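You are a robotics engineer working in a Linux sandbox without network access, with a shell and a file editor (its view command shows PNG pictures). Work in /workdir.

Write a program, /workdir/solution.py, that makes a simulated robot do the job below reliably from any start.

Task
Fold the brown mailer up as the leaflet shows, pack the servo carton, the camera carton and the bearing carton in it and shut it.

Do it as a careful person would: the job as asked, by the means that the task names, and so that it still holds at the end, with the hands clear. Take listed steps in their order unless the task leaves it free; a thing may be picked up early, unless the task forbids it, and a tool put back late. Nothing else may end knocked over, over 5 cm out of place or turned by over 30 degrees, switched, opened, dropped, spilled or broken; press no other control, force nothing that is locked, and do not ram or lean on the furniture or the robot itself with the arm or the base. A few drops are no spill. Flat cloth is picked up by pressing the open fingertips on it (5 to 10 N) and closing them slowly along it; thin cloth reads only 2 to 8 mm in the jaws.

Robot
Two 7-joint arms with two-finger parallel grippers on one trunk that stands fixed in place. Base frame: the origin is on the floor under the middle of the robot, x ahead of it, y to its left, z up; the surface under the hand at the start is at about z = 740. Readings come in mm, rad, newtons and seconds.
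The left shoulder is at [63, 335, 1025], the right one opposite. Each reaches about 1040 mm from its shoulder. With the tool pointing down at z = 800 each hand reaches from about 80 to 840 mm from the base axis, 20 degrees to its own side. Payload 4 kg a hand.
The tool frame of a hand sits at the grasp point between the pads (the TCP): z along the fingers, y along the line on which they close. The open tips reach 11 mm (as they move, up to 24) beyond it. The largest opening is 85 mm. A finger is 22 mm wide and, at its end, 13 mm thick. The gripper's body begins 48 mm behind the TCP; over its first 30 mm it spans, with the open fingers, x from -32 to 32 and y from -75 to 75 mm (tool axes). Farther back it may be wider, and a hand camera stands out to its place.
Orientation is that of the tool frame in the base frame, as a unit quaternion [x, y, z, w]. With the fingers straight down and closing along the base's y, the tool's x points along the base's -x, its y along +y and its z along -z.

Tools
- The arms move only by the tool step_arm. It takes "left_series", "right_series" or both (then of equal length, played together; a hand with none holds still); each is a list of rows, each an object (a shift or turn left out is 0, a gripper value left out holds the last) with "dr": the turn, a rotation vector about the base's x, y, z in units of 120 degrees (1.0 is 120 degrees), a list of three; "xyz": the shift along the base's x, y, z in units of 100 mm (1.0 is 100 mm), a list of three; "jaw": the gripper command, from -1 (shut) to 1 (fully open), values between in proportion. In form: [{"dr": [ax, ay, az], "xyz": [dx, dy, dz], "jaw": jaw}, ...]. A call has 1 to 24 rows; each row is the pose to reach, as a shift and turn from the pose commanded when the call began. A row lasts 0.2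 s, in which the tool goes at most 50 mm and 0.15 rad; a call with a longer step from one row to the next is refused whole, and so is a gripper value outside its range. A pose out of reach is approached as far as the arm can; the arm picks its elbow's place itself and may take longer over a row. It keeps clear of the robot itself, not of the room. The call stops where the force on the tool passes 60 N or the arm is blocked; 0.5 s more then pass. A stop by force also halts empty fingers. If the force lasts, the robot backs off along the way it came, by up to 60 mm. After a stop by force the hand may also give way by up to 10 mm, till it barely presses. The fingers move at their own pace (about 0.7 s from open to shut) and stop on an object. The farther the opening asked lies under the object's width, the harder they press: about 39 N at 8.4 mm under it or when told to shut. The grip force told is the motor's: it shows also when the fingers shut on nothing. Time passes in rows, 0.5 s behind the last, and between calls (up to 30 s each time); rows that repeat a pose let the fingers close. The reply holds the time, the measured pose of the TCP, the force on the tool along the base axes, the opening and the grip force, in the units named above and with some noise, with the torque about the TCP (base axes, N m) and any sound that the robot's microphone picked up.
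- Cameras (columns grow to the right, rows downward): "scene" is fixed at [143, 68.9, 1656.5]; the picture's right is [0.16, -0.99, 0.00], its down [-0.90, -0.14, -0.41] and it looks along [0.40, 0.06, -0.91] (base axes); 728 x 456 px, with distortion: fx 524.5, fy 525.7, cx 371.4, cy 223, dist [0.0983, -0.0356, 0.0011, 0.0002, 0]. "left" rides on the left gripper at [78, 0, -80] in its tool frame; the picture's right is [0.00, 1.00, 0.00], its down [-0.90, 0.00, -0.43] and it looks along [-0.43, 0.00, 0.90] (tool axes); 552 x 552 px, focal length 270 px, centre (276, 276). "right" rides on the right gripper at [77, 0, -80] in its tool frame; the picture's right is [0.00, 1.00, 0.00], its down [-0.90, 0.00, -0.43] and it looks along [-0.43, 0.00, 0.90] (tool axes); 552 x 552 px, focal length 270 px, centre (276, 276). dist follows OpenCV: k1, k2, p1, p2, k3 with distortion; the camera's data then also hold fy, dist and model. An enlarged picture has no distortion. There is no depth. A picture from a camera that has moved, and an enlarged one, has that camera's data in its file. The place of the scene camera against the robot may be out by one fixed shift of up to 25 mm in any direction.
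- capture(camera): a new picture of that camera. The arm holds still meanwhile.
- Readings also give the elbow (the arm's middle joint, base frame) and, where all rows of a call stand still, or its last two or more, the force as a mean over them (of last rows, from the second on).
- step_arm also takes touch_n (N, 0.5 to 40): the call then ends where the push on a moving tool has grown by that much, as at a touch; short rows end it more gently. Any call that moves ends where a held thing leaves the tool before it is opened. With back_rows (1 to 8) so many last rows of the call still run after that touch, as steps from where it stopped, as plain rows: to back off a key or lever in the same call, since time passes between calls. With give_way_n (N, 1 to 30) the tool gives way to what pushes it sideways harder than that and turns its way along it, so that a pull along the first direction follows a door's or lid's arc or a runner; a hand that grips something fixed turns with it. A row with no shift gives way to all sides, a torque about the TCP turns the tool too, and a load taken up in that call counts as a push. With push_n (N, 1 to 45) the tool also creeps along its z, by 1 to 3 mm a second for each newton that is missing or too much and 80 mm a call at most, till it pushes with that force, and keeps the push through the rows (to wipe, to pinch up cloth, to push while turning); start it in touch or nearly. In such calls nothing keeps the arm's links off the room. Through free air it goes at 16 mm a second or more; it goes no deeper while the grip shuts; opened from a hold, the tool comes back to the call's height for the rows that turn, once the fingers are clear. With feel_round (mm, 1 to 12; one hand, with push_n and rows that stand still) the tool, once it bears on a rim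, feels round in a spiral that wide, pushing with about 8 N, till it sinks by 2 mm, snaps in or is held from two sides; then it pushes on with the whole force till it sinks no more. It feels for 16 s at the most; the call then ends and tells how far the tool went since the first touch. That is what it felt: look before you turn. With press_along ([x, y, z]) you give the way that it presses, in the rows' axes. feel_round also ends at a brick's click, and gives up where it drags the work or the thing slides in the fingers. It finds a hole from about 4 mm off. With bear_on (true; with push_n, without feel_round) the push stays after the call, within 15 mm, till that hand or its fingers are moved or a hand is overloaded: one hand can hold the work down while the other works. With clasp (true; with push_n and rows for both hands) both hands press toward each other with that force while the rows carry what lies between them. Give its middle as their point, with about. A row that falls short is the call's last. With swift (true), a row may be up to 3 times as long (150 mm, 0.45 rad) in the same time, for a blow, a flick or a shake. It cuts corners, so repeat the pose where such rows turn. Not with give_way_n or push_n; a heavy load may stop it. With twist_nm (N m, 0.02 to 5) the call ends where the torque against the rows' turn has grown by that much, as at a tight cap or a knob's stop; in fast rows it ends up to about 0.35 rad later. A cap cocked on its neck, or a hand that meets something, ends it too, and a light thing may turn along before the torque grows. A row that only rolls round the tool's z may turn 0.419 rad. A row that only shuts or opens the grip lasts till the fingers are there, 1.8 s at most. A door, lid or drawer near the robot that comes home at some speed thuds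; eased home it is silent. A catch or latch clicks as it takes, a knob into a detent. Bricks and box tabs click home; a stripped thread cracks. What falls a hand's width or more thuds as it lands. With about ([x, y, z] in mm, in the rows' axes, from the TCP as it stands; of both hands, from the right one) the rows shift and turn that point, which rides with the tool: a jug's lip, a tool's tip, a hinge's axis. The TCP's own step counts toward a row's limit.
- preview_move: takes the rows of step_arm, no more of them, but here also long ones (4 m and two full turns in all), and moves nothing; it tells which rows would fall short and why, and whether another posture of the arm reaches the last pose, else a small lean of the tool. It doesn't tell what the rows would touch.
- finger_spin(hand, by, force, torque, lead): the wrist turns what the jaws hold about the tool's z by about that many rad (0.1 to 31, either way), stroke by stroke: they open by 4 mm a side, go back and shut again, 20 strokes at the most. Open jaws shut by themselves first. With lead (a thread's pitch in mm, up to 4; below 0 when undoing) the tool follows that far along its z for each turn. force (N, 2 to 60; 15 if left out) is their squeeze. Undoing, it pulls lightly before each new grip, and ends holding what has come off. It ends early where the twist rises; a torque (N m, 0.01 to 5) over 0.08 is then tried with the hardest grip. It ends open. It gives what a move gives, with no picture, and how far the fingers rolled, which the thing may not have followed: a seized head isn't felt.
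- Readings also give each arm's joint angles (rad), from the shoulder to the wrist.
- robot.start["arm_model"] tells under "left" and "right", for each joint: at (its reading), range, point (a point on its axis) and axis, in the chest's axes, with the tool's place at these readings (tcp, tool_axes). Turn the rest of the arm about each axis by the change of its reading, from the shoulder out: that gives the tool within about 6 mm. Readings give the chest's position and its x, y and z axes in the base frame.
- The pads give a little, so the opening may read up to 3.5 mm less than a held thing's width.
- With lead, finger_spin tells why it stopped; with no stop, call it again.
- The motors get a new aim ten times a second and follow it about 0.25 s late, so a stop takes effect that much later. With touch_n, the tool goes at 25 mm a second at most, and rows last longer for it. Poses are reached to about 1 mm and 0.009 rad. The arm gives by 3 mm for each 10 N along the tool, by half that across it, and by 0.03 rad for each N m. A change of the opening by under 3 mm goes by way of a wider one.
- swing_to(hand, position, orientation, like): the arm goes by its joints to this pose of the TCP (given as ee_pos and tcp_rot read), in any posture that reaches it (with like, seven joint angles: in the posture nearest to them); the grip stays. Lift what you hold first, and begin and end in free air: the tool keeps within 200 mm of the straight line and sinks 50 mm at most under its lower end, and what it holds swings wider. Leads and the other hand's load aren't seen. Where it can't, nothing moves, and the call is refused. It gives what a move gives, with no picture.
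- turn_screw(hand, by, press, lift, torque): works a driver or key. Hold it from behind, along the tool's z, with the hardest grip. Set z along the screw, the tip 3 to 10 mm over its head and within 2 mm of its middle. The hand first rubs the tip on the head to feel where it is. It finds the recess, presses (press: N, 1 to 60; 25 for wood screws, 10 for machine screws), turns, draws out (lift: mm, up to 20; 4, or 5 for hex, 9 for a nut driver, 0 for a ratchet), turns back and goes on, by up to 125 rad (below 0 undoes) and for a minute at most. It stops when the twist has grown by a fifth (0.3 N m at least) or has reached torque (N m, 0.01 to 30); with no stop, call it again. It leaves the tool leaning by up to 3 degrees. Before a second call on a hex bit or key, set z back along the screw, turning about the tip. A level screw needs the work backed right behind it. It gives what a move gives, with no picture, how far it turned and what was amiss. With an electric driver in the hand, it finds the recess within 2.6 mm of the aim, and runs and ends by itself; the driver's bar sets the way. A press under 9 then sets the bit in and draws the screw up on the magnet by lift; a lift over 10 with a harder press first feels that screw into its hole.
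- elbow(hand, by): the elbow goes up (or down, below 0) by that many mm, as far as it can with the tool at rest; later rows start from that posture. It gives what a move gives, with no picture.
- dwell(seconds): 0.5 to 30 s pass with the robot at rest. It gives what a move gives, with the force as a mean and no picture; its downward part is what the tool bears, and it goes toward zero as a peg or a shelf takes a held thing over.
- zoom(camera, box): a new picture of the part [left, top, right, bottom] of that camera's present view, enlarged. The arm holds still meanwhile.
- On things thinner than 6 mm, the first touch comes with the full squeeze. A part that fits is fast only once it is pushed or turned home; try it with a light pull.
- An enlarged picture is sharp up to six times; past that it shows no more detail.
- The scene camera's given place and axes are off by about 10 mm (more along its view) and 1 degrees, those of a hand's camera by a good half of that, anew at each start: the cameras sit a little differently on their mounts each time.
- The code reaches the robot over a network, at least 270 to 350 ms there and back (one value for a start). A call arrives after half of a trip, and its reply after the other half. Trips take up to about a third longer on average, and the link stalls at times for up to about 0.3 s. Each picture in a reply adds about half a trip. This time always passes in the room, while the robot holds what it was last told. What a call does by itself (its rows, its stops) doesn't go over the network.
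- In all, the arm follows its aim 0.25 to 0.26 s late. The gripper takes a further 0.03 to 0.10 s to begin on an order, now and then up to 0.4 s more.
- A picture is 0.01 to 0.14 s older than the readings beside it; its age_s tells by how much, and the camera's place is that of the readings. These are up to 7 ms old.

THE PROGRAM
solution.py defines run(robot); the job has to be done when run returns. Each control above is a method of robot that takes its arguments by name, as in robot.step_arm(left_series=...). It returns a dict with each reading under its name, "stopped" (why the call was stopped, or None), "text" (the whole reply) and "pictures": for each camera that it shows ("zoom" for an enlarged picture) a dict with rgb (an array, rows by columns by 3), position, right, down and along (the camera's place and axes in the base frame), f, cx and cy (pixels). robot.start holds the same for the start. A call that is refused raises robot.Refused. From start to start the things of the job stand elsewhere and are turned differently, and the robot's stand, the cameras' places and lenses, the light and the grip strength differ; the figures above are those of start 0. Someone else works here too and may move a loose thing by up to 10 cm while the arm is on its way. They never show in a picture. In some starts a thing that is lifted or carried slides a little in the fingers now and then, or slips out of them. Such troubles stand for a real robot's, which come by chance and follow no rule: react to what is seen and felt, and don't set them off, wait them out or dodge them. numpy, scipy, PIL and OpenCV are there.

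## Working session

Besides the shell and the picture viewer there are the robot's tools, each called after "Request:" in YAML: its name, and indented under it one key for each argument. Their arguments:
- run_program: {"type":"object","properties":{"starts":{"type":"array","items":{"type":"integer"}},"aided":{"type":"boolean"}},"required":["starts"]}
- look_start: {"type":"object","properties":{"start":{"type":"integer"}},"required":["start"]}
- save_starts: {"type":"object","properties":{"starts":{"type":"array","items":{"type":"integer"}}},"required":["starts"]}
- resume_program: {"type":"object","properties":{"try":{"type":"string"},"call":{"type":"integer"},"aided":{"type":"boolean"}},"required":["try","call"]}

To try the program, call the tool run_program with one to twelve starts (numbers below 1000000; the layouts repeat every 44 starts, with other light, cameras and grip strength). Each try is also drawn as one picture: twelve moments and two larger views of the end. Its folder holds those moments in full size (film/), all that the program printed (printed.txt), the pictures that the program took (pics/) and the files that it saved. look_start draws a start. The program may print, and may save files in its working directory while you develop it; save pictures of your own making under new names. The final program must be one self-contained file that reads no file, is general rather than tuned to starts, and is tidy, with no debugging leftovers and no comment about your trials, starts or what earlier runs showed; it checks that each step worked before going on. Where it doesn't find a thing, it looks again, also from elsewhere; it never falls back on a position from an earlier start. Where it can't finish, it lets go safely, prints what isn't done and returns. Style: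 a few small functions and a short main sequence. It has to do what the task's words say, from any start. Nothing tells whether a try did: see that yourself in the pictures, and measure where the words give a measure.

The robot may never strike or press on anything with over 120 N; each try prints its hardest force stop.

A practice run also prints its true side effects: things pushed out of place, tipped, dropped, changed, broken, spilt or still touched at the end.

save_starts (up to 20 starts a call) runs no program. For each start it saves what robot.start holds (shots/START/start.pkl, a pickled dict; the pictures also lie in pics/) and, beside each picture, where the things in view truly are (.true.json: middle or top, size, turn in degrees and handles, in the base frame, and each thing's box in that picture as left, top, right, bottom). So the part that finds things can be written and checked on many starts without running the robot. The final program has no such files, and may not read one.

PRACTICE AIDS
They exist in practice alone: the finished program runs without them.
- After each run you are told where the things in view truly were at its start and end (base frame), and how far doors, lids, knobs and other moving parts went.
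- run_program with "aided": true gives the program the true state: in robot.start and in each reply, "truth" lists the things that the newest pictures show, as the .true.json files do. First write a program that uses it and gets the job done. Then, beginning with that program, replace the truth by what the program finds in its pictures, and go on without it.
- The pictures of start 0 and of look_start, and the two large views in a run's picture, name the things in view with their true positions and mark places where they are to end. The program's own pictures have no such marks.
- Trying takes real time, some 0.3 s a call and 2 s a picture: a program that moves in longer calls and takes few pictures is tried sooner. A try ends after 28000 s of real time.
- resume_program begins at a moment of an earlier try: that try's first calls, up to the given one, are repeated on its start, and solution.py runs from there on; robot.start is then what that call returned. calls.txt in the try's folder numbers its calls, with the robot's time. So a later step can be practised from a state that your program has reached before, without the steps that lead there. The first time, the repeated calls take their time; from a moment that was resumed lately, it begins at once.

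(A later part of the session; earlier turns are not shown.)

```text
start 452: the program ran to its end; ended at 1309 s after 629 calls; force stops 0; side effects: none; picture: runs/078_start452/film.png
truly, at the start (base frame, mm): brown mailer middle [393.0, 94.0, 741.0], turned -91.0 degrees; servo carton middle [287.0, -80.0, 750.0], turned 57.0 degrees; brown mailer inside top [397.0, 94.0, 742.0], turned -91.0 degrees; camera carton middle [632.0, -47.0, 748.0], turned 150.0 degrees; bearing carton middle [492.0, -105.0, 748.0], turned -174.0 degrees; blue plug middle [478.0, -285.0, 745.0], turned -90.0 degrees; brown mailer left back ear middle [476.0, 199.0, 741.0], turned to 0.0 degrees (shut 90.0, open 0.0); brown mailer left lid wing middle [558.0, 190.0, 741.0], turned to 0.0 degrees (shut 90.0, open 0.0); blue plug middle [478.0, -345.0, 745.0], turned -90.0 degrees; brown mailer right inner wall middle [389.0, -89.0, 741.0], turned to -0.0 degrees (shut 90.0, open 0.0); brown mailer back wall middle [475.0, 92.0, 741.0], turned to -0.0 degrees (shut 90.0, open 0.0); brown mailer lid middle [555.0, 91.0, 741.0], turned to -0.0 degrees (shut 90.0, open 0.0); brown mailer left outer wall middle [396.0, 212.0, 741.0], turned to -0.0 degrees (shut 90.0, open 0.0); brown mailer left wall top middle [397.0, 245.0, 741.0], turned to -0.0 degrees (shut 90.0, open 0.0); brown mailer right wall top middle [390.0, -56.0, 741.0], turned to -0.0 degrees (shut 90.0, open 0.0); brown mailer right back ear middle [471.0, -14.0, 741.0], turned to 0.0 degrees (shut 90.0, open 0.0)
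truly, at the end (base frame, mm): brown mailer middle [500.0, 197.0, 741.0], turned -82.0 degrees; pin cap middle [360.0, 518.0, 752.0], turned 90.0 degrees; pin cap middle [295.0, 518.0, 752.0], turned 90.0 degrees; gear arm middle [360.0, 595.0, 757.0], turned -90.0 degrees; gear cover middle [488.0, 528.0, 756.0], turned -90.0 degrees; parts board middle [410.0, 570.0, 747.0], turned -90.0 degrees; claw link middle [295.0, 595.0, 757.0], turned -90.0 degrees; brown mailer left wall top middle [488.0, 280.0, 802.0], turned to 82.3 degrees (shut 90.0, open 0.0); right claw finger middle [482.0, 612.0, 764.0], turned -90.0 degrees; brown mailer left front ear middle [460.0, 276.0, 770.0], turned to 89.4 degrees (shut 90.0, open 0.0); brown mailer right wall top middle [511.0, 113.0, 802.0], turned to 82.8 degrees (shut 90.0, open 0.0); brown mailer left outer wall middle [488.0, 283.0, 772.0], turned to 89.6 degrees (shut 90.0, open 0.0); brown mailer left inner wall middle [489.0, 277.0, 773.0], turned to 96.9 degrees (shut 90.0, open 0.0); brown mailer right front ear middle [482.0, 109.0, 770.0], turned to 89.4 degrees (shut 90.0, open 0.0); blue plug middle [478.0, -285.0, 745.0], turned -90.0 degrees; blue lead middle [371.0, -315.0, 742.0]
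truly, parts that move: brown mailer left back ear turns from 90 (shut) to 0 (open) degrees: 0 at the start, -1.1 to 144 on the way, 89.4 at the end; brown mailer left lid wing turns from 90 (shut) to 0 (open) degrees: 0 at the start, 0 to 164.2 on the way, 90.3 at the end; brown mailer right inner wall turns from 90 (shut) to 0 (open) degrees: -0 at the start, -0 to 127.2 on the way, 96.4 at the end; brown mailer back wall turns from 90 (shut) to 0 (open) degrees: -0 at the start, -0.1 to 139.7 on the way, 91.2 at the end; brown mailer lid turns from 90 (shut) to 0 (open) degrees: -0 at the start, -0 to 90.9 on the way, 90.6 at the end; brown mailer left outer wall turns from 90 (shut) to 0 (open) degrees: -0 at the start, -0.1 to 90.6 on the way, 89.6 at the end; brown mailer left wall top turns from 90 (shut) to 0 (open) degrees: -0 at the start, -3.2 to 84.4 on the way, 82.3 at the end; brown mailer right wall top turns from 90 (shut) to 0 (open) degrees: -0 at the start, -2.9 to 88 on the way, 82.8 at the end
The mailer is folded, packed and shut.

start 456: the program ran to its end; ended at 1340 s after 592 calls; force stops 0; side effects: none; picture: runs/078_start456/film.png
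truly, at the start (base frame, mm): brown mailer middle [404.0, 81.0, 741.0], turned -103.0 degrees; servo carton middle [379.0, -197.0, 750.0], turned -92.0 degrees; brown mailer inside top [408.0, 80.0, 742.0], turned -103.0 degrees; camera carton middle [460.0, -168.0, 748.0], turned 91.0 degrees; bearing carton middle [558.0, -230.0, 748.0], turned -104.0 degrees; brown mailer back wall middle [483.0, 62.0, 741.0], turned to -0.0 degrees (shut 90.0, open 0.0); brown mailer left back ear middle [507.0, 166.0, 741.0], turned to 0.0 degrees (shut 90.0, open 0.0); brown mailer left outer wall middle [431.0, 195.0, 741.0], turned to -0.0 degrees (shut 90.0, open 0.0); brown mailer left wall top middle [439.0, 227.0, 741.0], turned to -0.0 degrees (shut 90.0, open 0.0); brown mailer front wall middle [325.0, 100.0, 741.0], turned to 0.0 degrees (shut 90.0, open 0.0); brown mailer left front ear middle [351.0, 203.0, 741.0], turned to -0.0 degrees (shut 90.0, open 0.0); brown mailer lid middle [561.0, 43.0, 741.0], turned to -0.0 degrees (shut 90.0, open 0.0); brown mailer left lid wing middle [585.0, 140.0, 741.0], turned to 0.0 degrees (shut 90.0, open 0.0); brown mailer left inner wall middle [447.0, 259.0, 741.0], turned to -0.0 degrees (shut 90.0, open 0.0); brown mailer right back ear middle [457.0, -41.0, 741.0], turned to 0.0 degrees (shut 90.0, open 0.0); brown mailer right outer wall middle [377.0, -33.0, 741.0], turned to -0.0 degrees (shut 90.0, open 0.0)
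truly, at the end (base frame, mm): brown mailer middle [476.0, 98.0, 741.0], turned -78.0 degrees; claw link middle [345.0, 445.0, 757.0], turned -90.0 degrees; gear arm middle [410.0, 445.0, 757.0], turned -90.0 degrees; brown mailer right wall top middle [493.0, 15.0, 802.0], turned to 86.2 degrees (shut 90.0, open 0.0); brown mailer right front ear middle [465.0, 10.0, 770.0], turned to 89.5 degrees (shut 90.0, open 0.0); pin cap middle [345.0, 368.0, 752.0], turned 90.0 degrees; pin cap middle [410.0, 368.0, 752.0], turned 90.0 degrees; parts board middle [460.0, 420.0, 747.0], turned -90.0 degrees; brown mailer right lid wing middle [493.0, 23.0, 778.0], turned to 89.9 degrees (shut 90.0, open 0.0); brown mailer right outer wall middle [494.0, 13.0, 772.0], turned to 89.6 degrees (shut 90.0, open 0.0); brown mailer right inner wall middle [492.0, 19.0, 773.0], turned to 93.1 degrees (shut 90.0, open 0.0); right claw finger middle [532.0, 462.0, 764.0], turned -90.0 degrees; brown mailer lid middle [477.0, 98.0, 800.0], turned to 92.1 degrees (shut 90.0, open 0.0); brown mailer front wall middle [426.0, 88.0, 771.0], turned to 90.5 degrees (shut 90.0, open 0.0); brown mailer tuck flap middle [428.0, 88.0, 771.0], turned to 87.4 degrees (shut 90.0, open 0.0); gear cover middle [538.0, 378.0, 756.0], turned -90.0 degrees
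truly, parts that move: brown mailer back wall turns from 90 (shut) to 0 (open) degrees: -0 at the start, -0.1 to 92.4 on the way, 89.9 at the end; brown mailer left back ear turns from 90 (shut) to 0 (open) degrees: 0 at the start, -1 to 146.8 on the way, 91.1 at the end; brown mailer left outer wall turns from 90 (shut) to 0 (open) degrees: -0 at the start, -0 to 90.6 on the way, 89.6 at the end; brown mailer left wall top turns from 90 (shut) to 0 (open) degrees: -0 at the start, -3.3 to 87.8 on the way, 84.7 at the end; brown mailer front wall turns from 90 (shut) to 0 (open) degrees: 0 at the start, 0 to 143.3 on the way, 90.5 at the end; brown mailer left front ear turns from 90 (shut) to 0 (open) degrees: -0 at the start, -10.2 to 154.5 on the way, 89.5 at the end; brown mailer lid turns from 90 (shut) to 0 (open) degrees: -0 at the start, -0.1 to 92.5 on the way, 92.1 at the end; brown mailer left lid wing turns from 90 (shut) to 0 (open) degrees: 0 at the start, 0 to 161.7 on the way, 89.3 at the end
The mailer is folded, packed and shut.

start 460: the program ran to its end; ended at 1673 s after 721 calls; force stops 0; side effects: none; picture: runs/078_start460/film.png
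truly, at the start (base frame, mm): brown mailer middle [353.0, 103.0, 741.0], turned -56.0 degrees; servo carton middle [520.0, -96.0, 750.0], turned -19.0 degrees; brown mailer inside top [356.0, 105.0, 742.0], turned -56.0 degrees; camera carton middle [569.0, -3.0, 748.0], turned 44.0 degrees; bearing carton middle [298.0, -78.0, 748.0], turned 167.0 degrees; blue plug middle [478.0, -335.0, 745.0], turned -90.0 degrees; brown mailer left lid wing middle [432.0, 276.0, 741.0], turned to 0.0 degrees (shut 90.0, open 0.0); brown mailer lid middle [487.0, 193.0, 741.0], turned to -0.0 degrees (shut 90.0, open 0.0); brown mailer tuck flap middle [551.0, 236.0, 741.0], turned to -0.0 degrees (shut 90.0, open 0.0); brown mailer right inner wall middle [455.0, -49.0, 741.0], turned to -0.0 degrees (shut 90.0, open 0.0); brown mailer back wall middle [421.0, 148.0, 741.0], turned to -0.0 degrees (shut 90.0, open 0.0); brown mailer left back ear middle [360.0, 236.0, 741.0], turned to 0.0 degrees (shut 90.0, open 0.0); blue plug middle [478.0, -395.0, 745.0], turned -90.0 degrees; brown mailer right lid wing middle [543.0, 110.0, 741.0], turned to 0.0 degrees (shut 90.0, open 0.0); leaflet middle [735.0, 215.0, 873.0], turned -94.0 degrees; brown mailer right wall top middle [437.0, -22.0, 741.0], turned to -0.0 degrees (shut 90.0, open 0.0)
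truly, at the end (base frame, mm): brown mailer middle [474.0, 123.0, 741.0], turned -84.0 degrees; servo carton middle [492.0, 81.0, 753.0], turned 6.0 degrees; brown mailer inside top [478.0, 124.0, 742.0], turned -84.0 degrees; camera carton middle [484.0, 168.0, 750.0], turned -85.0 degrees; bearing carton middle [488.0, 124.0, 750.0], turned -176.0 degrees; pin cap middle [360.0, 468.0, 752.0], turned 90.0 degrees; brown mailer right lid wing middle [545.0, 31.0, 852.0], turned to 0.8 degrees (shut 90.0, open 0.0); gear arm middle [360.0, 545.0, 757.0], turned -90.0 degrees; brown mailer right wall top middle [483.0, 39.0, 802.0], turned to 86.9 degrees (shut 90.0, open 0.0); pin cap middle [295.0, 468.0, 752.0], turned 90.0 degrees; brown mailer tuck flap middle [517.0, 128.0, 916.0], turned to 59.9 degrees (shut 90.0, open 0.0); claw link middle [295.0, 545.0, 757.0], turned -90.0 degrees; parts board middle [410.0, 520.0, 747.0], turned -90.0 degrees; gear cover middle [488.0, 478.0, 756.0], turned -90.0 degrees; brown mailer right front ear middle [451.0, 36.0, 772.0], turned to 89.4 degrees (shut 90.0, open 0.0); right claw finger middle [482.0, 562.0, 764.0], turned -90.0 degrees
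truly, parts that move: brown mailer left lid wing turns from 90 (shut) to 0 (open) degrees: 0 at the start, 0 to 165.6 on the way, 91.2 at the end; brown mailer lid turns from 90 (shut) to 0 (open) degrees: -0 at the start, -1.5 to 13.3 on the way, 0.9 at the end; brown mailer tuck flap turns from 90 (shut) to 0 (open) degrees: -0 at the start, -36.5 to 117.1 on the way, 59.9 at the end; brown mailer right inner wall turns from 90 (shut) to 0 (open) degrees: -0 at the start, -0 to 126.6 on the way, 92.2 at the end; brown mailer back wall turns from 90 (shut) to 0 (open) degrees: -0 at the start, -0.1 to 92.4 on the way, 84.1 at the end; brown mailer left back ear turns from 90 (shut) to 0 (open) degrees: 0 at the start, -0.9 to 154.3 on the way, 89.4 at the end; brown mailer right lid wing turns from 90 (shut) to 0 (open) degrees: 0 at the start, 0 to 6 on the way, 0.8 at the end; brown mailer right wall top turns from 90 (shut) to 0 (open) degrees: -0 at the start, -2.9 to 89.8 on the way, 86.9 at the end
fold_tuck: the tuck crease stands at -6 degrees
fold_tuck: the tuck crease stands at -9 degrees
fold_tuck: the tuck crease stands at -3 degrees
fold_tuck: the tuck crease stands at -3 degrees
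fold_tuck: the tuck crease stands at -6 degrees
Not done: fold the wings and the tuck, shut the lid

start 464: the program ran to its end; ended at 1328 s after 619 calls; force stops 0; side effects: none; picture: runs/078_start464/film.png
truly, at the start (base frame, mm): brown mailer middle [450.0, 177.0, 741.0], turned -29.0 degrees; servo carton middle [426.0, -64.0, 750.0], turned -123.0 degrees; brown mailer inside top [452.0, 181.0, 742.0], turned -29.0 degrees; camera carton middle [518.0, -21.0, 748.0], turned 20.0 degrees; bearing carton middle [596.0, -3.0, 748.0], turned 157.0 degrees; brown mailer lid middle [528.0, 318.0, 741.0], turned to -0.0 degrees (shut 90.0, open 0.0); brown mailer left lid wing middle [442.0, 367.0, 741.0], turned to 0.0 degrees (shut 90.0, open 0.0); brown mailer tuck flap middle [566.0, 385.0, 741.0], turned to -0.0 degrees (shut 90.0, open 0.0); gear cover middle [538.0, 478.0, 756.0], turned -90.0 degrees; brown mailer back wall middle [489.0, 248.0, 741.0], turned to -0.0 degrees (shut 90.0, open 0.0); pin cap middle [410.0, 468.0, 752.0], turned 90.0 degrees; brown mailer left back ear middle [396.0, 299.0, 741.0], turned to 0.0 degrees (shut 90.0, open 0.0); brown mailer right lid wing middle [616.0, 270.0, 741.0], turned to 0.0 degrees (shut 90.0, open 0.0); parts board middle [460.0, 520.0, 747.0], turned -90.0 degrees; pin cap middle [345.0, 468.0, 752.0], turned 90.0 degrees; right claw finger middle [532.0, 562.0, 764.0], turned -90.0 degrees
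truly, at the end (base frame, mm): pin cap middle [345.0, 468.0, 752.0], turned 90.0 degrees; pin cap middle [410.0, 468.0, 752.0], turned 90.0 degrees; claw link middle [345.0, 545.0, 757.0], turned -90.0 degrees; gear arm middle [410.0, 545.0, 757.0], turned -90.0 degrees; brown mailer right wall top middle [490.0, 62.0, 802.0], turned to 84.9 degrees (shut 90.0, open 0.0); parts board middle [460.0, 520.0, 747.0], turned -90.0 degrees; brown mailer right front ear middle [462.0, 56.0, 770.0], turned to 89.4 degrees (shut 90.0, open 0.0); gear cover middle [538.0, 478.0, 756.0], turned -90.0 degrees; brown mailer right lid wing middle [489.0, 69.0, 778.0], turned to 90.7 degrees (shut 90.0, open 0.0); brown mailer right outer wall middle [491.0, 59.0, 772.0], turned to 89.6 degrees (shut 90.0, open 0.0); brown mailer right inner wall middle [489.0, 65.0, 773.0], turned to 94.4 degrees (shut 90.0, open 0.0); right claw finger middle [532.0, 562.0, 764.0], turned -90.0 degrees; brown mailer left wall top middle [454.0, 227.0, 802.0], turned to 85.4 degrees (shut 90.0, open 0.0); brown mailer lid middle [472.0, 144.0, 800.0], turned to 91.1 degrees (shut 90.0, open 0.0); brown mailer front wall middle [422.0, 133.0, 771.0], turned to 89.4 degrees (shut 90.0, open 0.0); brown mailer tuck flap middle [424.0, 134.0, 771.0], turned to 88.5 degrees (shut 90.0, open 0.0)
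truly, parts that move: brown mailer lid turns from 90 (shut) to 0 (open) degrees: -0 at the start, -4.1 to 91.3 on the way, 91.1 at the end; brown mailer left lid wing turns from 90 (shut) to 0 (open) degrees: 0 at the start, 0 to 164.2 on the way, 90.4 at the end; brown mailer tuck flap turns from 90 (shut) to 0 (open) degrees: -0 at the start, -37.5 to 118.2 on the way, 88.5 at the end; brown mailer back wall turns from 90 (shut) to 0 (open) degrees: -0 at the start, -0.1 to 92.4 on the way, 91 at the end; brown mailer left back ear turns from 90 (shut) to 0 (open) degrees: 0 at the start, -0.9 to 148.7 on the way, 91.1 at the end; brown mailer right lid wing turns from 90 (shut) to 0 (open) degrees: 0 at the start, 0 to 165.3 on the way, 90.7 at the end; brown mailer right front ear turns from 90 (shut) to 0 (open) degrees: -0 at the start, -10 to 151.7 on the way, 89.4 at the end; brown mailer front wall turns from 90 (shut) to 0 (open) degrees: 0 at the start, 0 to 143.2 on the way, 89.4 at the end
The mailer is folded, packed and shut.

start 468: the program ran to its end; ended at 1323 s after 624 calls; force stops 0; side effects: none; picture: runs/078_start468/film.png
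truly, at the start (base frame, mm): brown mailer middle [341.0, 150.0, 741.0], turned -82.0 degrees; servo carton middle [405.0, -146.0, 750.0], turned -21.0 degrees; brown mailer inside top [345.0, 151.0, 742.0], turned -82.0 degrees; camera carton middle [543.0, -81.0, 748.0], turned -109.0 degrees; bearing carton middle [596.0, -161.0, 748.0], turned 108.0 degrees; brown mailer lid middle [501.0, 172.0, 741.0], turned to -0.0 degrees (shut 90.0, open 0.0); brown mailer tuck flap middle [577.0, 183.0, 741.0], turned to -0.0 degrees (shut 90.0, open 0.0); brown mailer left lid wing middle [488.0, 271.0, 741.0], turned to 0.0 degrees (shut 90.0, open 0.0); brown mailer back wall middle [422.0, 161.0, 741.0], turned to -0.0 degrees (shut 90.0, open 0.0); brown mailer right lid wing middle [515.0, 74.0, 741.0], turned to 0.0 degrees (shut 90.0, open 0.0); brown mailer left back ear middle [406.0, 267.0, 741.0], turned to 0.0 degrees (shut 90.0, open 0.0); brown mailer right back ear middle [435.0, 56.0, 741.0], turned to 0.0 degrees (shut 90.0, open 0.0); leaflet middle [766.0, 135.0, 873.0], turned -93.0 degrees; brown mailer left outer wall middle [325.0, 267.0, 741.0], turned to -0.0 degrees (shut 90.0, open 0.0); brown mailer left wall top middle [321.0, 300.0, 741.0], turned to -0.0 degrees (shut 90.0, open 0.0); brown mailer right outer wall middle [357.0, 34.0, 741.0], turned to -0.0 degrees (shut 90.0, open 0.0)
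truly, at the end (base frame, mm): brown mailer middle [469.0, 139.0, 741.0], turned -78.0 degrees; gear arm middle [360.0, 495.0, 757.0], turned -90.0 degrees; pin cap middle [360.0, 418.0, 752.0], turned 90.0 degrees; claw link middle [295.0, 495.0, 757.0], turned -90.0 degrees; parts board middle [410.0, 470.0, 747.0], turned -90.0 degrees; pin cap middle [295.0, 418.0, 752.0], turned 90.0 degrees; right claw finger middle [482.0, 512.0, 764.0], turned -90.0 degrees; brown mailer right wall top middle [486.0, 56.0, 802.0], turned to 87.4 degrees (shut 90.0, open 0.0); gear cover middle [488.0, 428.0, 756.0], turned -90.0 degrees; brown mailer right front ear middle [457.0, 51.0, 770.0], turned to 89.4 degrees (shut 90.0, open 0.0); brown mailer right outer wall middle [486.0, 54.0, 772.0], turned to 89.6 degrees (shut 90.0, open 0.0); brown mailer right lid wing middle [485.0, 64.0, 777.0], turned to 91.0 degrees (shut 90.0, open 0.0); brown mailer right inner wall middle [485.0, 60.0, 773.0], turned to 91.9 degrees (shut 90.0, open 0.0); brown mailer lid middle [469.0, 139.0, 800.0], turned to 91.1 degrees (shut 90.0, open 0.0); brown mailer left wall top middle [451.0, 222.0, 802.0], turned to 88.2 degrees (shut 90.0, open 0.0); brown mailer front wall middle [418.0, 129.0, 771.0], turned to 89.2 degrees (shut 90.0, open 0.0)
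truly, parts that move: brown mailer lid turns from 90 (shut) to 0 (open) degrees: -0 at the start, -0.2 to 91.3 on the way, 91.1 at the end; brown mailer tuck flap turns from 90 (shut) to 0 (open) degrees: -0 at the start, -36.2 to 112.6 on the way, 88.5 at the end; brown mailer left lid wing turns from 90 (shut) to 0 (open) degrees: 0 at the start, 0 to 162.1 on the way, 89 at the end; brown mailer back wall turns from 90 (shut) to 0 (open) degrees: -0 at the start, -0.1 to 92.4 on the way, 91.1 at the end; brown mailer right lid wing turns from 90 (shut) to 0 (open) degrees: 0 at the start, 0 to 164 on the way, 91 at the end; brown mailer left back ear turns from 90 (shut) to 0 (open) degrees: 0 at the start, -1 to 146.1 on the way, 89.4 at the end; brown mailer right back ear turns from 90 (shut) to 0 (open) degrees: 0 at the start, -8.3 to 147.1 on the way, 89.5 at the end; brown mailer left outer wall turns from 90 (shut) to 0 (open) degrees: -0 at the start, -0 to 90.5 on the way, 89.5 at the end
put_in: the servo carton is not in the fingers
The mailer is folded, packed and shut.

start 472: the program ran to its end; ended at 1307 s after 599 calls; force stops 0; side effects: none; picture: runs/078_start472/film.png
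truly, at the start (base frame, mm): brown mailer middle [447.0, 180.0, 741.0], turned -90.0 degrees; servo carton middle [475.0, -77.0, 750.0], turned -174.0 degrees; brown mailer inside top [451.0, 180.0, 742.0], turned -90.0 degrees; camera carton middle [509.0, -145.0, 748.0], turned -85.0 degrees; bearing carton middle [554.0, -27.0, 748.0], turned 16.0 degrees; blue plug middle [529.0, -285.0, 745.0], turned -90.0 degrees; brown mailer right inner wall middle [449.0, -3.0, 741.0], turned to -0.0 degrees (shut 90.0, open 0.0); blue plug middle [529.0, -345.0, 745.0], turned -90.0 degrees; brown mailer right wall top middle [448.0, 29.0, 741.0], turned to -0.0 degrees (shut 90.0, open 0.0); brown mailer left outer wall middle [446.0, 297.0, 741.0], turned to -0.0 degrees (shut 90.0, open 0.0); blue lead middle [421.0, -315.0, 742.0]; brown mailer left back ear middle [526.0, 287.0, 741.0], turned to 0.0 degrees (shut 90.0, open 0.0); brown mailer left wall top middle [446.0, 330.0, 741.0], turned to -0.0 degrees (shut 90.0, open 0.0); brown mailer left inner wall middle [446.0, 363.0, 741.0], turned to -0.0 degrees (shut 90.0, open 0.0); brown mailer left front ear middle [366.0, 286.0, 741.0], turned to -0.0 degrees (shut 90.0, open 0.0); brown mailer back wall middle [529.0, 181.0, 741.0], turned to -0.0 degrees (shut 90.0, open 0.0)
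truly, at the end (base frame, mm): brown mailer middle [497.0, 193.0, 741.0], turned -82.0 degrees; pin cap middle [345.0, 518.0, 752.0], turned 90.0 degrees; pin cap middle [410.0, 518.0, 752.0], turned 90.0 degrees; claw link middle [345.0, 595.0, 757.0], turned -90.0 degrees; gear arm middle [410.0, 595.0, 757.0], turned -90.0 degrees; parts board middle [460.0, 570.0, 747.0], turned -90.0 degrees; brown mailer left wall top middle [485.0, 277.0, 802.0], turned to 87.1 degrees (shut 90.0, open 0.0); gear cover middle [538.0, 528.0, 756.0], turned -90.0 degrees; brown mailer left front ear middle [456.0, 273.0, 770.0], turned to 89.4 degrees (shut 90.0, open 0.0); brown mailer left outer wall middle [485.0, 280.0, 772.0], turned to 89.6 degrees (shut 90.0, open 0.0); brown mailer right wall top middle [509.0, 110.0, 802.0], turned to 86.3 degrees (shut 90.0, open 0.0); brown mailer left lid wing middle [487.0, 269.0, 778.0], turned to 92.0 degrees (shut 90.0, open 0.0); brown mailer left inner wall middle [486.0, 274.0, 773.0], turned to 92.2 degrees (shut 90.0, open 0.0); right claw finger middle [532.0, 612.0, 764.0], turned -90.0 degrees; brown mailer right front ear middle [480.0, 106.0, 770.0], turned to 89.4 degrees (shut 90.0, open 0.0); brown mailer right outer wall middle [509.0, 107.0, 772.0], turned to 89.6 degrees (shut 90.0, open 0.0)
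truly, parts that move: brown mailer right inner wall turns from 90 (shut) to 0 (open) degrees: -0 at the start, -0 to 127.9 on the way, 93 at the end; brown mailer right wall top turns from 90 (shut) to 0 (open) degrees: -0 at the start, -3.4 to 90.7 on the way, 86.3 at the end; brown mailer left outer wall turns from 90 (shut) to 0 (open) degrees: -0 at the start, -0 to 90.6 on the way, 89.6 at the end; brown mailer left back ear turns from 90 (shut) to 0 (open) degrees: 0 at the start, -1 to 145 on the way, 91.1 at the end; brown mailer left wall top turns from 90 (shut) to 0 (open) degrees: -0 at the start, -3.1 to 88.8 on the way, 87.1 at the end; brown mailer left inner wall turns from 90 (shut) to 0 (open) degrees: -0 at the start, -0 to 126.2 on the way, 92.2 at the end; brown mailer left front ear turns from 90 (shut) to 0 (open) degrees: -0 at the start, -7.3 to 150.6 on the way, 89.4 at the end; brown mailer back wall turns from 90 (shut) to 0 (open) degrees: -0 at the start, -0.1 to 92.4 on the way, 91.1 at the end
The mailer is folded, packed and shut.

start 476: the program ran to its end; ended at 1304 s after 587 calls; force stops 0; side effects: none; picture: runs/078_start476/film.png
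truly, at the start (base frame, mm): brown mailer middle [418.0, 80.0, 741.0], turned -80.0 degrees; servo carton middle [605.0, -169.0, 750.0], turned -171.0 degrees; brown mailer inside top [422.0, 81.0, 742.0], turned -80.0 degrees; camera carton middle [412.0, -178.0, 748.0], turned -88.0 degrees; bearing carton middle [588.0, -89.0, 748.0], turned -40.0 degrees; blue plug middle [579.0, -385.0, 745.0], turned -90.0 degrees; blue lead middle [471.0, -415.0, 742.0]; blue plug middle [579.0, -445.0, 745.0], turned -90.0 degrees; brown mailer left outer wall middle [397.0, 196.0, 741.0], turned to -0.0 degrees (shut 90.0, open 0.0); brown mailer left back ear middle [477.0, 200.0, 741.0], turned to 0.0 degrees (shut 90.0, open 0.0); red plug middle [579.0, -524.0, 746.0], turned -90.0 degrees; brown mailer left wall top middle [391.0, 229.0, 741.0], turned to -0.0 degrees (shut 90.0, open 0.0); brown mailer back wall middle [498.0, 95.0, 741.0], turned to -0.0 degrees (shut 90.0, open 0.0); brown mailer left inner wall middle [385.0, 260.0, 741.0], turned to -0.0 degrees (shut 90.0, open 0.0); brown mailer left front ear middle [320.0, 171.0, 741.0], turned to -0.0 degrees (shut 90.0, open 0.0); brown mailer front wall middle [338.0, 66.0, 741.0], turned to 0.0 degrees (shut 90.0, open 0.0)
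truly, at the end (base frame, mm): brown mailer middle [471.0, 142.0, 741.0], turned -77.0 degrees; claw link middle [395.0, 495.0, 757.0], turned -90.0 degrees; pin cap middle [395.0, 418.0, 752.0], turned 90.0 degrees; gear arm middle [460.0, 495.0, 757.0], turned -90.0 degrees; pin cap middle [460.0, 418.0, 752.0], turned 90.0 degrees; brown mailer right wall top middle [490.0, 60.0, 802.0], turned to 87.1 degrees (shut 90.0, open 0.0); brown mailer right front ear middle [462.0, 54.0, 770.0], turned to 89.4 degrees (shut 90.0, open 0.0); parts board middle [510.0, 470.0, 747.0], turned -90.0 degrees; brown mailer right outer wall middle [490.0, 57.0, 772.0], turned to 89.6 degrees (shut 90.0, open 0.0); brown mailer right lid wing middle [490.0, 67.0, 777.0], turned to 90.1 degrees (shut 90.0, open 0.0); brown mailer right inner wall middle [489.0, 63.0, 773.0], turned to 92.2 degrees (shut 90.0, open 0.0); brown mailer left wall top middle [452.0, 225.0, 802.0], turned to 90.9 degrees (shut 90.0, open 0.0); right claw finger middle [582.0, 512.0, 764.0], turned -90.0 degrees; brown mailer lid middle [472.0, 143.0, 800.0], turned to 92.0 degrees (shut 90.0, open 0.0); brown mailer front wall middle [421.0, 131.0, 771.0], turned to 90.1 degrees (shut 90.0, open 0.0); brown mailer tuck flap middle [424.0, 131.0, 771.0], turned to 87.5 degrees (shut 90.0, open 0.0)
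truly, parts that move: brown mailer left outer wall turns from 90 (shut) to 0 (open) degrees: -0 at the start, -0 to 90.5 on the way, 89.5 at the end; brown mailer left back ear turns from 90 (shut) to 0 (open) degrees: 0 at the start, -0.9 to 148 on the way, 91.2 at the end; brown mailer left wall top turns from 90 (shut) to 0 (open) degrees: -0 at the start, -2.9 to 92.3 on the way, 90.9 at the end; brown mailer back wall turns from 90 (shut) to 0 (open) degrees: -0 at the start, -0.1 to 92.4 on the way, 90.3 at the end; brown mailer left inner wall turns from 90 (shut) to 0 (open) degrees: -0 at the start, -0 to 129.8 on the way, 88.4 at the end; brown mailer left front ear turns from 90 (shut) to 0 (open) degrees: -0 at the start, -7.3 to 146.5 on the way, 89.4 at the end; brown mailer front wall turns from 90 (shut) to 0 (open) degrees: 0 at the start, 0 to 141.9 on the way, 90.1 at the end; brown mailer right front ear turns from 90 (shut) to 0 (open) degrees: -0 at the start, -7.3 to 148.4 on the way, 89.4 at the end
The mailer is folded, packed and shut.

start 480: the program ran to its end; ended at 1365 s after 623 calls; force stops 0; side effects: none; picture: runs/078_start480/film.png
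truly, at the start (base frame, mm): brown mailer middle [414.0, 84.0, 741.0], turned -71.0 degrees; servo carton middle [384.0, -111.0, 750.0], turned -22.0 degrees; brown mailer inside top [418.0, 85.0, 742.0], turned -71.0 degrees; camera carton middle [666.0, -99.0, 748.0], turned -101.0 degrees; bearing carton middle [603.0, -172.0, 748.0], turned 38.0 degrees; brown mailer left lid wing middle [535.0, 231.0, 741.0], turned to 0.0 degrees (shut 90.0, open 0.0); brown mailer left back ear middle [455.0, 211.0, 741.0], turned to 0.0 degrees (shut 90.0, open 0.0); brown mailer lid middle [567.0, 137.0, 741.0], turned to -0.0 degrees (shut 90.0, open 0.0); brown mailer right inner wall middle [474.0, -89.0, 741.0], turned to -0.0 degrees (shut 90.0, open 0.0); brown mailer back wall middle [492.0, 111.0, 741.0], turned to -0.0 degrees (shut 90.0, open 0.0); brown mailer right wall top middle [464.0, -58.0, 741.0], turned to -0.0 degrees (shut 90.0, open 0.0); brown mailer left outer wall middle [376.0, 195.0, 741.0], turned to -0.0 degrees (shut 90.0, open 0.0); brown mailer tuck flap middle [640.0, 162.0, 741.0], turned to -0.0 degrees (shut 90.0, open 0.0); brown mailer left wall top middle [365.0, 226.0, 741.0], turned to -0.0 degrees (shut 90.0, open 0.0); brown mailer right outer wall middle [453.0, -27.0, 741.0], turned to -0.0 degrees (shut 90.0, open 0.0); brown mailer left inner wall middle [355.0, 257.0, 741.0], turned to -0.0 degrees (shut 90.0, open 0.0)
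truly, at the end (base frame, mm): brown mailer middle [470.0, 142.0, 741.0], turned -78.0 degrees; claw link middle [395.0, 495.0, 757.0], turned -90.0 degrees; pin cap middle [395.0, 418.0, 752.0], turned 90.0 degrees; gear arm middle [460.0, 495.0, 757.0], turned -90.0 degrees; pin cap middle [460.0, 418.0, 752.0], turned 90.0 degrees; brown mailer right wall top middle [487.0, 59.0, 802.0], turned to 86.7 degrees (shut 90.0, open 0.0); parts board middle [510.0, 470.0, 747.0], turned -90.0 degrees; brown mailer right front ear middle [459.0, 53.0, 770.0], turned to 89.4 degrees (shut 90.0, open 0.0); brown mailer right outer wall middle [488.0, 56.0, 772.0], turned to 89.6 degrees (shut 90.0, open 0.0); brown mailer right lid wing middle [487.0, 66.0, 778.0], turned to 89.7 degrees (shut 90.0, open 0.0); brown mailer right inner wall middle [486.0, 62.0, 773.0], turned to 92.6 degrees (shut 90.0, open 0.0); brown mailer left wall top middle [453.0, 224.0, 802.0], turned to 85.3 degrees (shut 90.0, open 0.0); right claw finger middle [582.0, 512.0, 764.0], turned -90.0 degrees; gear cover middle [588.0, 428.0, 756.0], turned -90.0 degrees; brown mailer lid middle [471.0, 142.0, 800.0], turned to 91.7 degrees (shut 90.0, open 0.0); brown mailer front wall middle [420.0, 131.0, 771.0], turned to 90.3 degrees (shut 90.0, open 0.0)
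truly, parts that move: brown mailer left lid wing turns from 90 (shut) to 0 (open) degrees: 0 at the start, 0 to 161.2 on the way, 89.1 at the end; brown mailer left back ear turns from 90 (shut) to 0 (open) degrees: 0 at the start, -1 to 146.8 on the way, 91.1 at the end; brown mailer lid turns from 90 (shut) to 0 (open) degrees: -0 at the start, -1.1 to 91.7 on the way, 91.7 at the end; brown mailer right inner wall turns from 90 (shut) to 0 (open) degrees: -0 at the start, -0 to 129.7 on the way, 92.6 at the end; brown mailer back wall turns from 90 (shut) to 0 (open) degrees: -0 at the start, -0 to 92.4 on the way, 90.1 at the end; brown mailer right wall top turns from 90 (shut) to 0 (open) degrees: -0 at the start, -2.9 to 91.3 on the way, 86.7 at the end; brown mailer left outer wall turns from 90 (shut) to 0 (open) degrees: -0 at the start, -0.1 to 90.6 on the way, 89.6 at the end; brown mailer tuck flap turns from 90 (shut) to 0 (open) degrees: -0 at the start, -35 to 114.8 on the way, 87.8 at the end
put_in: the bearing carton is not in the fingers
The mailer is folded, packed and shut.

start 483: the program ran to its end; ended at 812 s after 517 calls; force stops 0; side effects: none; picture: runs/078_start483/film.png
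truly, at the start (base frame, mm): brown mailer middle [438.0, 196.0, 741.0], turned -77.0 degrees; servo carton middle [563.0, -21.0, 750.0], turned -115.0 degrees; brown mailer inside top [442.0, 197.0, 742.0], turned -77.0 degrees; camera carton middle [697.0, 122.0, 748.0], turned -16.0 degrees; bearing carton middle [671.0, 11.0, 748.0], turned -73.0 degrees; brown mailer left back ear middle [492.0, 318.0, 741.0], turned to 0.0 degrees (shut 90.0, open 0.0); brown mailer left lid wing middle [573.0, 330.0, 741.0], turned to 0.0 degrees (shut 90.0, open 0.0); brown mailer left wall top middle [404.0, 342.0, 741.0], turned to -0.0 degrees (shut 90.0, open 0.0); brown mailer left outer wall middle [411.0, 310.0, 741.0], turned to -0.0 degrees (shut 90.0, open 0.0); brown mailer left inner wall middle [396.0, 374.0, 741.0], turned to -0.0 degrees (shut 90.0, open 0.0); brown mailer back wall middle [518.0, 214.0, 741.0], turned to -0.0 degrees (shut 90.0, open 0.0); brown mailer lid middle [596.0, 233.0, 741.0], turned to -0.0 degrees (shut 90.0, open 0.0); brown mailer tuck flap middle [670.0, 251.0, 741.0], turned to -0.0 degrees (shut 90.0, open 0.0); pin cap middle [510.0, 568.0, 752.0], turned 90.0 degrees; brown mailer left front ear middle [336.0, 281.0, 741.0], turned to -0.0 degrees (shut 90.0, open 0.0); brown mailer right inner wall middle [481.0, 18.0, 741.0], turned to -0.0 degrees (shut 90.0, open 0.0)
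truly, at the end (base frame, mm): brown mailer middle [438.0, 196.0, 741.0], turned -77.0 degrees; servo carton middle [659.0, -77.0, 750.0], turned -82.0 degrees; brown mailer inside top [442.0, 197.0, 742.0], turned -77.0 degrees; camera carton middle [379.0, -57.0, 748.0], turned 26.0 degrees; bearing carton middle [671.0, 3.0, 748.0], turned -76.0 degrees; pin cap middle [445.0, 568.0, 752.0], turned 90.0 degrees; brown mailer left inner wall middle [396.0, 374.0, 741.0], turned to -0.0 degrees (shut 90.0, open 0.0); brown mailer left wall top middle [404.0, 342.0, 741.0], turned to -0.0 degrees (shut 90.0, open 0.0); pin cap middle [510.0, 568.0, 752.0], turned 90.0 degrees; brown mailer right inner wall middle [481.0, 18.0, 741.0], turned to -0.0 degrees (shut 90.0, open 0.0); brown mailer left outer wall middle [411.0, 310.0, 741.0], turned to -0.0 degrees (shut 90.0, open 0.0); claw link middle [445.0, 645.0, 757.0], turned -90.0 degrees; brown mailer right front ear middle [385.0, 73.0, 741.0], turned to -0.0 degrees (shut 90.0, open 0.0); brown mailer right wall top middle [473.0, 49.0, 741.0], turned to -0.0 degrees (shut 90.0, open 0.0); brown mailer left front ear middle [336.0, 281.0, 741.0], turned to -0.0 degrees (shut 90.0, open 0.0); brown mailer left back ear middle [492.0, 318.0, 741.0], turned to 0.0 degrees (shut 90.0, open 0.0)
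truly, parts that move: brown mailer left back ear turns from 90 (shut) to 0 (open) degrees: 0 at the start, 0 to 0 on the way, 0 at the end; brown mailer left lid wing turns from 90 (shut) to 0 (open) degrees: 0 at the start, 0 to 0 on the way, 0 at the end; brown mailer left wall top turns from 90 (shut) to 0 (open) degrees: -0 at the start, -0 to -0 on the way, -0 at the end; brown mailer left outer wall turns from 90 (shut) to 0 (open) degrees: -0 at the start, -0 to -0 on the way, -0 at the end; brown mailer left inner wall turns from 90 (shut) to 0 (open) degrees: -0 at the start, -0 to -0 on the way, -0 at the end; brown mailer back wall turns from 90 (shut) to 0 (open) degrees: -0 at the start, -0 to -0 on the way, -0 at the end; brown mailer lid turns from 90 (shut) to 0 (open) degrees: -0 at the start, -0 to -0 on the way, -0 at the end; brown mailer tuck flap turns from 90 (shut) to 0 (open) degrees: -0 at the start, -0 to -0 on the way, -0 at the end
make_room: the cartons stay in the way
make_room: the cartons stay in the way
make_room: the cartons stay in the way
make_room: the cartons stay in the way
make_room: the cartons stay in the way
Not done: raise the front wall, raise the back wall, fold the ears in, lock the side walls, pack the servo carton, pack the camera carton, pack the bearing carton, fold the wings and the tuck, shut the lid
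```

```bash
cd /workdir; ls runs/078_start460 runs/078_start483; ls runs/078_start460/pics | tail -30; ls runs/078_start483/pics | wc -l; cat dev/pp.py; cat dev/debug.py
```

```text
runs/078_start460:
calls.txt
film
film.png
pics
printed.txt
solution.py

runs/078_start483:
calls.txt
film
film.png
pics
printed.txt
solution.py
649_left.json
649_left.png
652_left.json
652_left.png
658_right.json
658_right.png
674_right.json
674_right.png
675_scene.json
675_scene.png
691_left.json
691_left.png
694_left.json
694_left.png
700_right.json
700_right.png
716_right.json
716_right.png
717_scene.json
717_scene.png
733_left.json
733_left.png
736_left.json
736_left.png
742_right.json
742_right.png
758_right.json
758_right.png
759_scene.json
759_scene.png
186
exec(open('dev/ov.py').read().split("if __name__")[0])
cams={k:Camera() for k in ('left','right','scene')}; ims=[]
for a in sys.argv[1:]:
    r,ns=a.split(':')
    for n in ns.split(','):
        im=np.array(load_view(r,int(n),cams).picture['rgb']).copy(); cv2.putText(im,r+' '+n,(100,20),0,.6,(255,255,0),2); ims.append(im)
sheet(ims,min(len(ims),4 if len(ims)!=6 else 3))
im=Image.open('dev/s.png'); k=min(1,1500/im.width); im.resize((int(im.width*k),int(im.height*k)),Image.LANCZOS).save('dev/s.png')


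# ================================================================ DEBUG
import pickle, base64, zlib, time
np.set_printoptions(precision=1, suppress=True, linewidth=200)
class D: n = 0; truth = {}; cur = []; rig = None; states = {}
def log(*a):
    with open('log.txt', 'a') as f: print('#%d' % D.n, *a, file=f)
_call = Rig.call
def call(self, tool, **kw):
    D.n += 1
    r = _call(self, tool, **kw)
    for t in r.get('truth') or []: D.truth[t['name']] = t | {'n': D.n}
    if r.get('stopped') and 'held thing' not in r['stopped']: log('STOP', r['stopped'][:100], *[local(h) for h in self.hands])
    elif r.get('stopped'): log('held-stop')
    if 'left_ee_pos' in r and tool != 'capture':
        with open('trace.pk', 'ab') as f: pickle.dump((D.n, tool, kw, {k: r[k] for k in r if k.startswith(('left_', 'right_', 'stopped'))}), f)
        with open('joints.txt', 'a') as f: print('#%d' % D.n, tool[:5], *['%s %s e%d' % (local(h), np.degrees(h.reading('joint angles')).round().astype(int), h.reading('elbow')[2] - 1025) for h in self.hands], sep=' | ', file=f)
    for l in r['text'].split('\n'):
        if 'heard' in l: log('HEARD', l[:100])
    return r
Rig.call = call
def local(h):
    m = h.rig.mailer; q = h.measured(); return '%s F%s' % (place([(*(q[:2] - m.spot[:2]), q[2])], (0, 0, -m.spot[2]))[0].round().astype(int), h.force().round().astype(int))
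def tname(c):
    c = {'front': 'front wall', 'back': 'back wall', 'tuck': 'tuck flap'}.get(c, c)
    return 'brown mailer ' + c.replace('wing', 'lid wing').replace('outer', 'outer wall').replace('inner', 'inner wall').replace('ridge', 'wall top')
def short(c): return ''.join(w[0] for w in c.split()).upper() + ('' if ' ' in c else c[1])
def tspot():
    t = D.truth.get('brown mailer')
    return None if t is None else vec(*t['centre'][:2], wrap(t['yaw'] + 90))
def angles(rig):
    out = []
    for c in CREASES:
        t = D.truth.get(tname(c)); e = rig.mailer.angles[c]
        if t and D.n - t['n'] < 4 and (abs(t['now']) > 2.5 or abs(e) > 2.5): out.append('%s %.0f/%.0f' % (short(c), t['now'], e))
    return ' '.join(out)
_fit = fit
def fit(views, mailer, *a):
    q = _fit(views, mailer, *a); t = tspot()
    log('  fit', len(views), 'm %.2f d %.1f' % q, mailer.spot, '' if t is None else 'err %s %s' % (wrap(mailer.spot - t), '' if D.n - D.truth['brown mailer']['n'] < 3 else 'old'))
    return q
_confirm = confirm
def confirm(hand, crease, *a, **k):
    try: _confirm(hand, crease, *a, **k)
    finally: log(' confirm', crease, '%.0f' % hand.rig.mailer.angles[crease], '|', angles(hand.rig))
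_find = find_carton
def find_carton(views, mailer, name, within):
    c = _find(views, mailer, name, within); t = D.truth.get(name + ' carton')
    log('  carton', name, c and c.spot, 'err', c and t and np.r_[c.spot[:2] - t['centre'][:2], wrap(c.spot[2] - t['yaw'], 90 if name == 'camera' else 180)],
        t and tspot() is not None and ('in', place([(*(t['centre'][:2] - tspot()[:2]), t['centre'][2] - 740)], (0, 0, -tspot()[2]))[0], t.get('tilt')))
    return c
def state(rig):
    return dict(cams={k: (c.error, c.cast) for k, c in rig.cameras.items()}, m=(rig.mailer.spot, dict(rig.mailer.angles), dict(rig.mailer.expected)),
                cartons={k: c.spot for k, c in rig.cartons.items()}, table=rig.table and dict(vars(rig.table)),
                station=rig.station, hands=[(h.bearing, h.post, h.aim) for h in rig.hands])
def restore(rig, s):
    for k, (e, c) in s['cams'].items(): rig.cameras[k].error, rig.cameras[k].cast = e, c
    rig.mailer.spot, rig.mailer.angles, rig.mailer.expected = s['m']
    rig.cartons = {k: Frame(*v) for k, v in s['cartons'].items()}
    rig.table = Table.__new__(Table); vars(rig.table).update(s['table'])
    rig.station = s.get('station')
    for h, v in zip(rig.hands, s['hands']): h.bearing, h.post, h.aim = v
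_steps = list_steps
def list_steps(rig):
    D.rig = rig; steps = sum(_steps(rig).values(), []); D.steps = steps
    if RESUME: D.n = RESUME[0]; restore(rig, pickle.loads(zlib.decompress(base64.b64decode(RESUME[1]))))
    D.k = FIRST
    return {'%d %s' % (k, s[0].__name__): [s] for k, s in list(enumerate(steps))[FIRST:LAST]}
_attempt = attempt
def attempt(rig, step, arguments, *a):
    log('STEP', D.k, step.__name__, *[getattr(a, 'name', a) for a in arguments if a is not rig], 't=%.0f' % rig.reply['clock'], time.strftime('%H:%M:%S'))
    if D.k: open('state%02d.pk' % D.k, 'wb').write(zlib.compress(pickle.dumps((D.n, state(rig)))))
    D.k += 1
    _attempt(rig, step, arguments, *a)
    if step is survey: log('places', rig.table.back_place, rig.table.sides_place, *[c.error for c in rig.cameras.values()])
_back = back_off
def back_off(rig):
    import sys
    log('FAILED', str(sys.exc_info()[1])[:150], *[local(h) for h in rig.hands], *[np.degrees(h.reading('joint angles')).round() for h in rig.hands])
    D.fails = getattr(D, 'fails', 0) + 1
    if D.fails > MAXFAIL:
        rig.view('scene'); log('angles', angles(rig)); raise StopIteration
    _back(rig)
_run = run
def run(robot):
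    try: _run(robot)
    except StopIteration: print('debug stop')
    log('END t=%.0f' % D.rig.reply['clock'], time.strftime('%H:%M:%S'))
_work = Hand.work
def work(self, *way, **k):
    _work(self, *way, **k)
    e = wrap(self.measured() - self.placed(way[-1]))[:6]
    if self.is_free() and abs(e).max() > 8: log('SHORT', self.name, e.round(), self.joints().round())
Hand.work = work
_pull = pull_back
def pull_back(hand, *a):
    log('PULL', vec(*a)); _pull(hand, *a)
_lower = Hand.lower
def lower(self, q):
    _lower(self, q)
    if self.aim[2] > q[2] + 1: log('LOWER', '%.1f over' % (self.aim[2] - q[2]), local(self))
Hand.lower = lower
```

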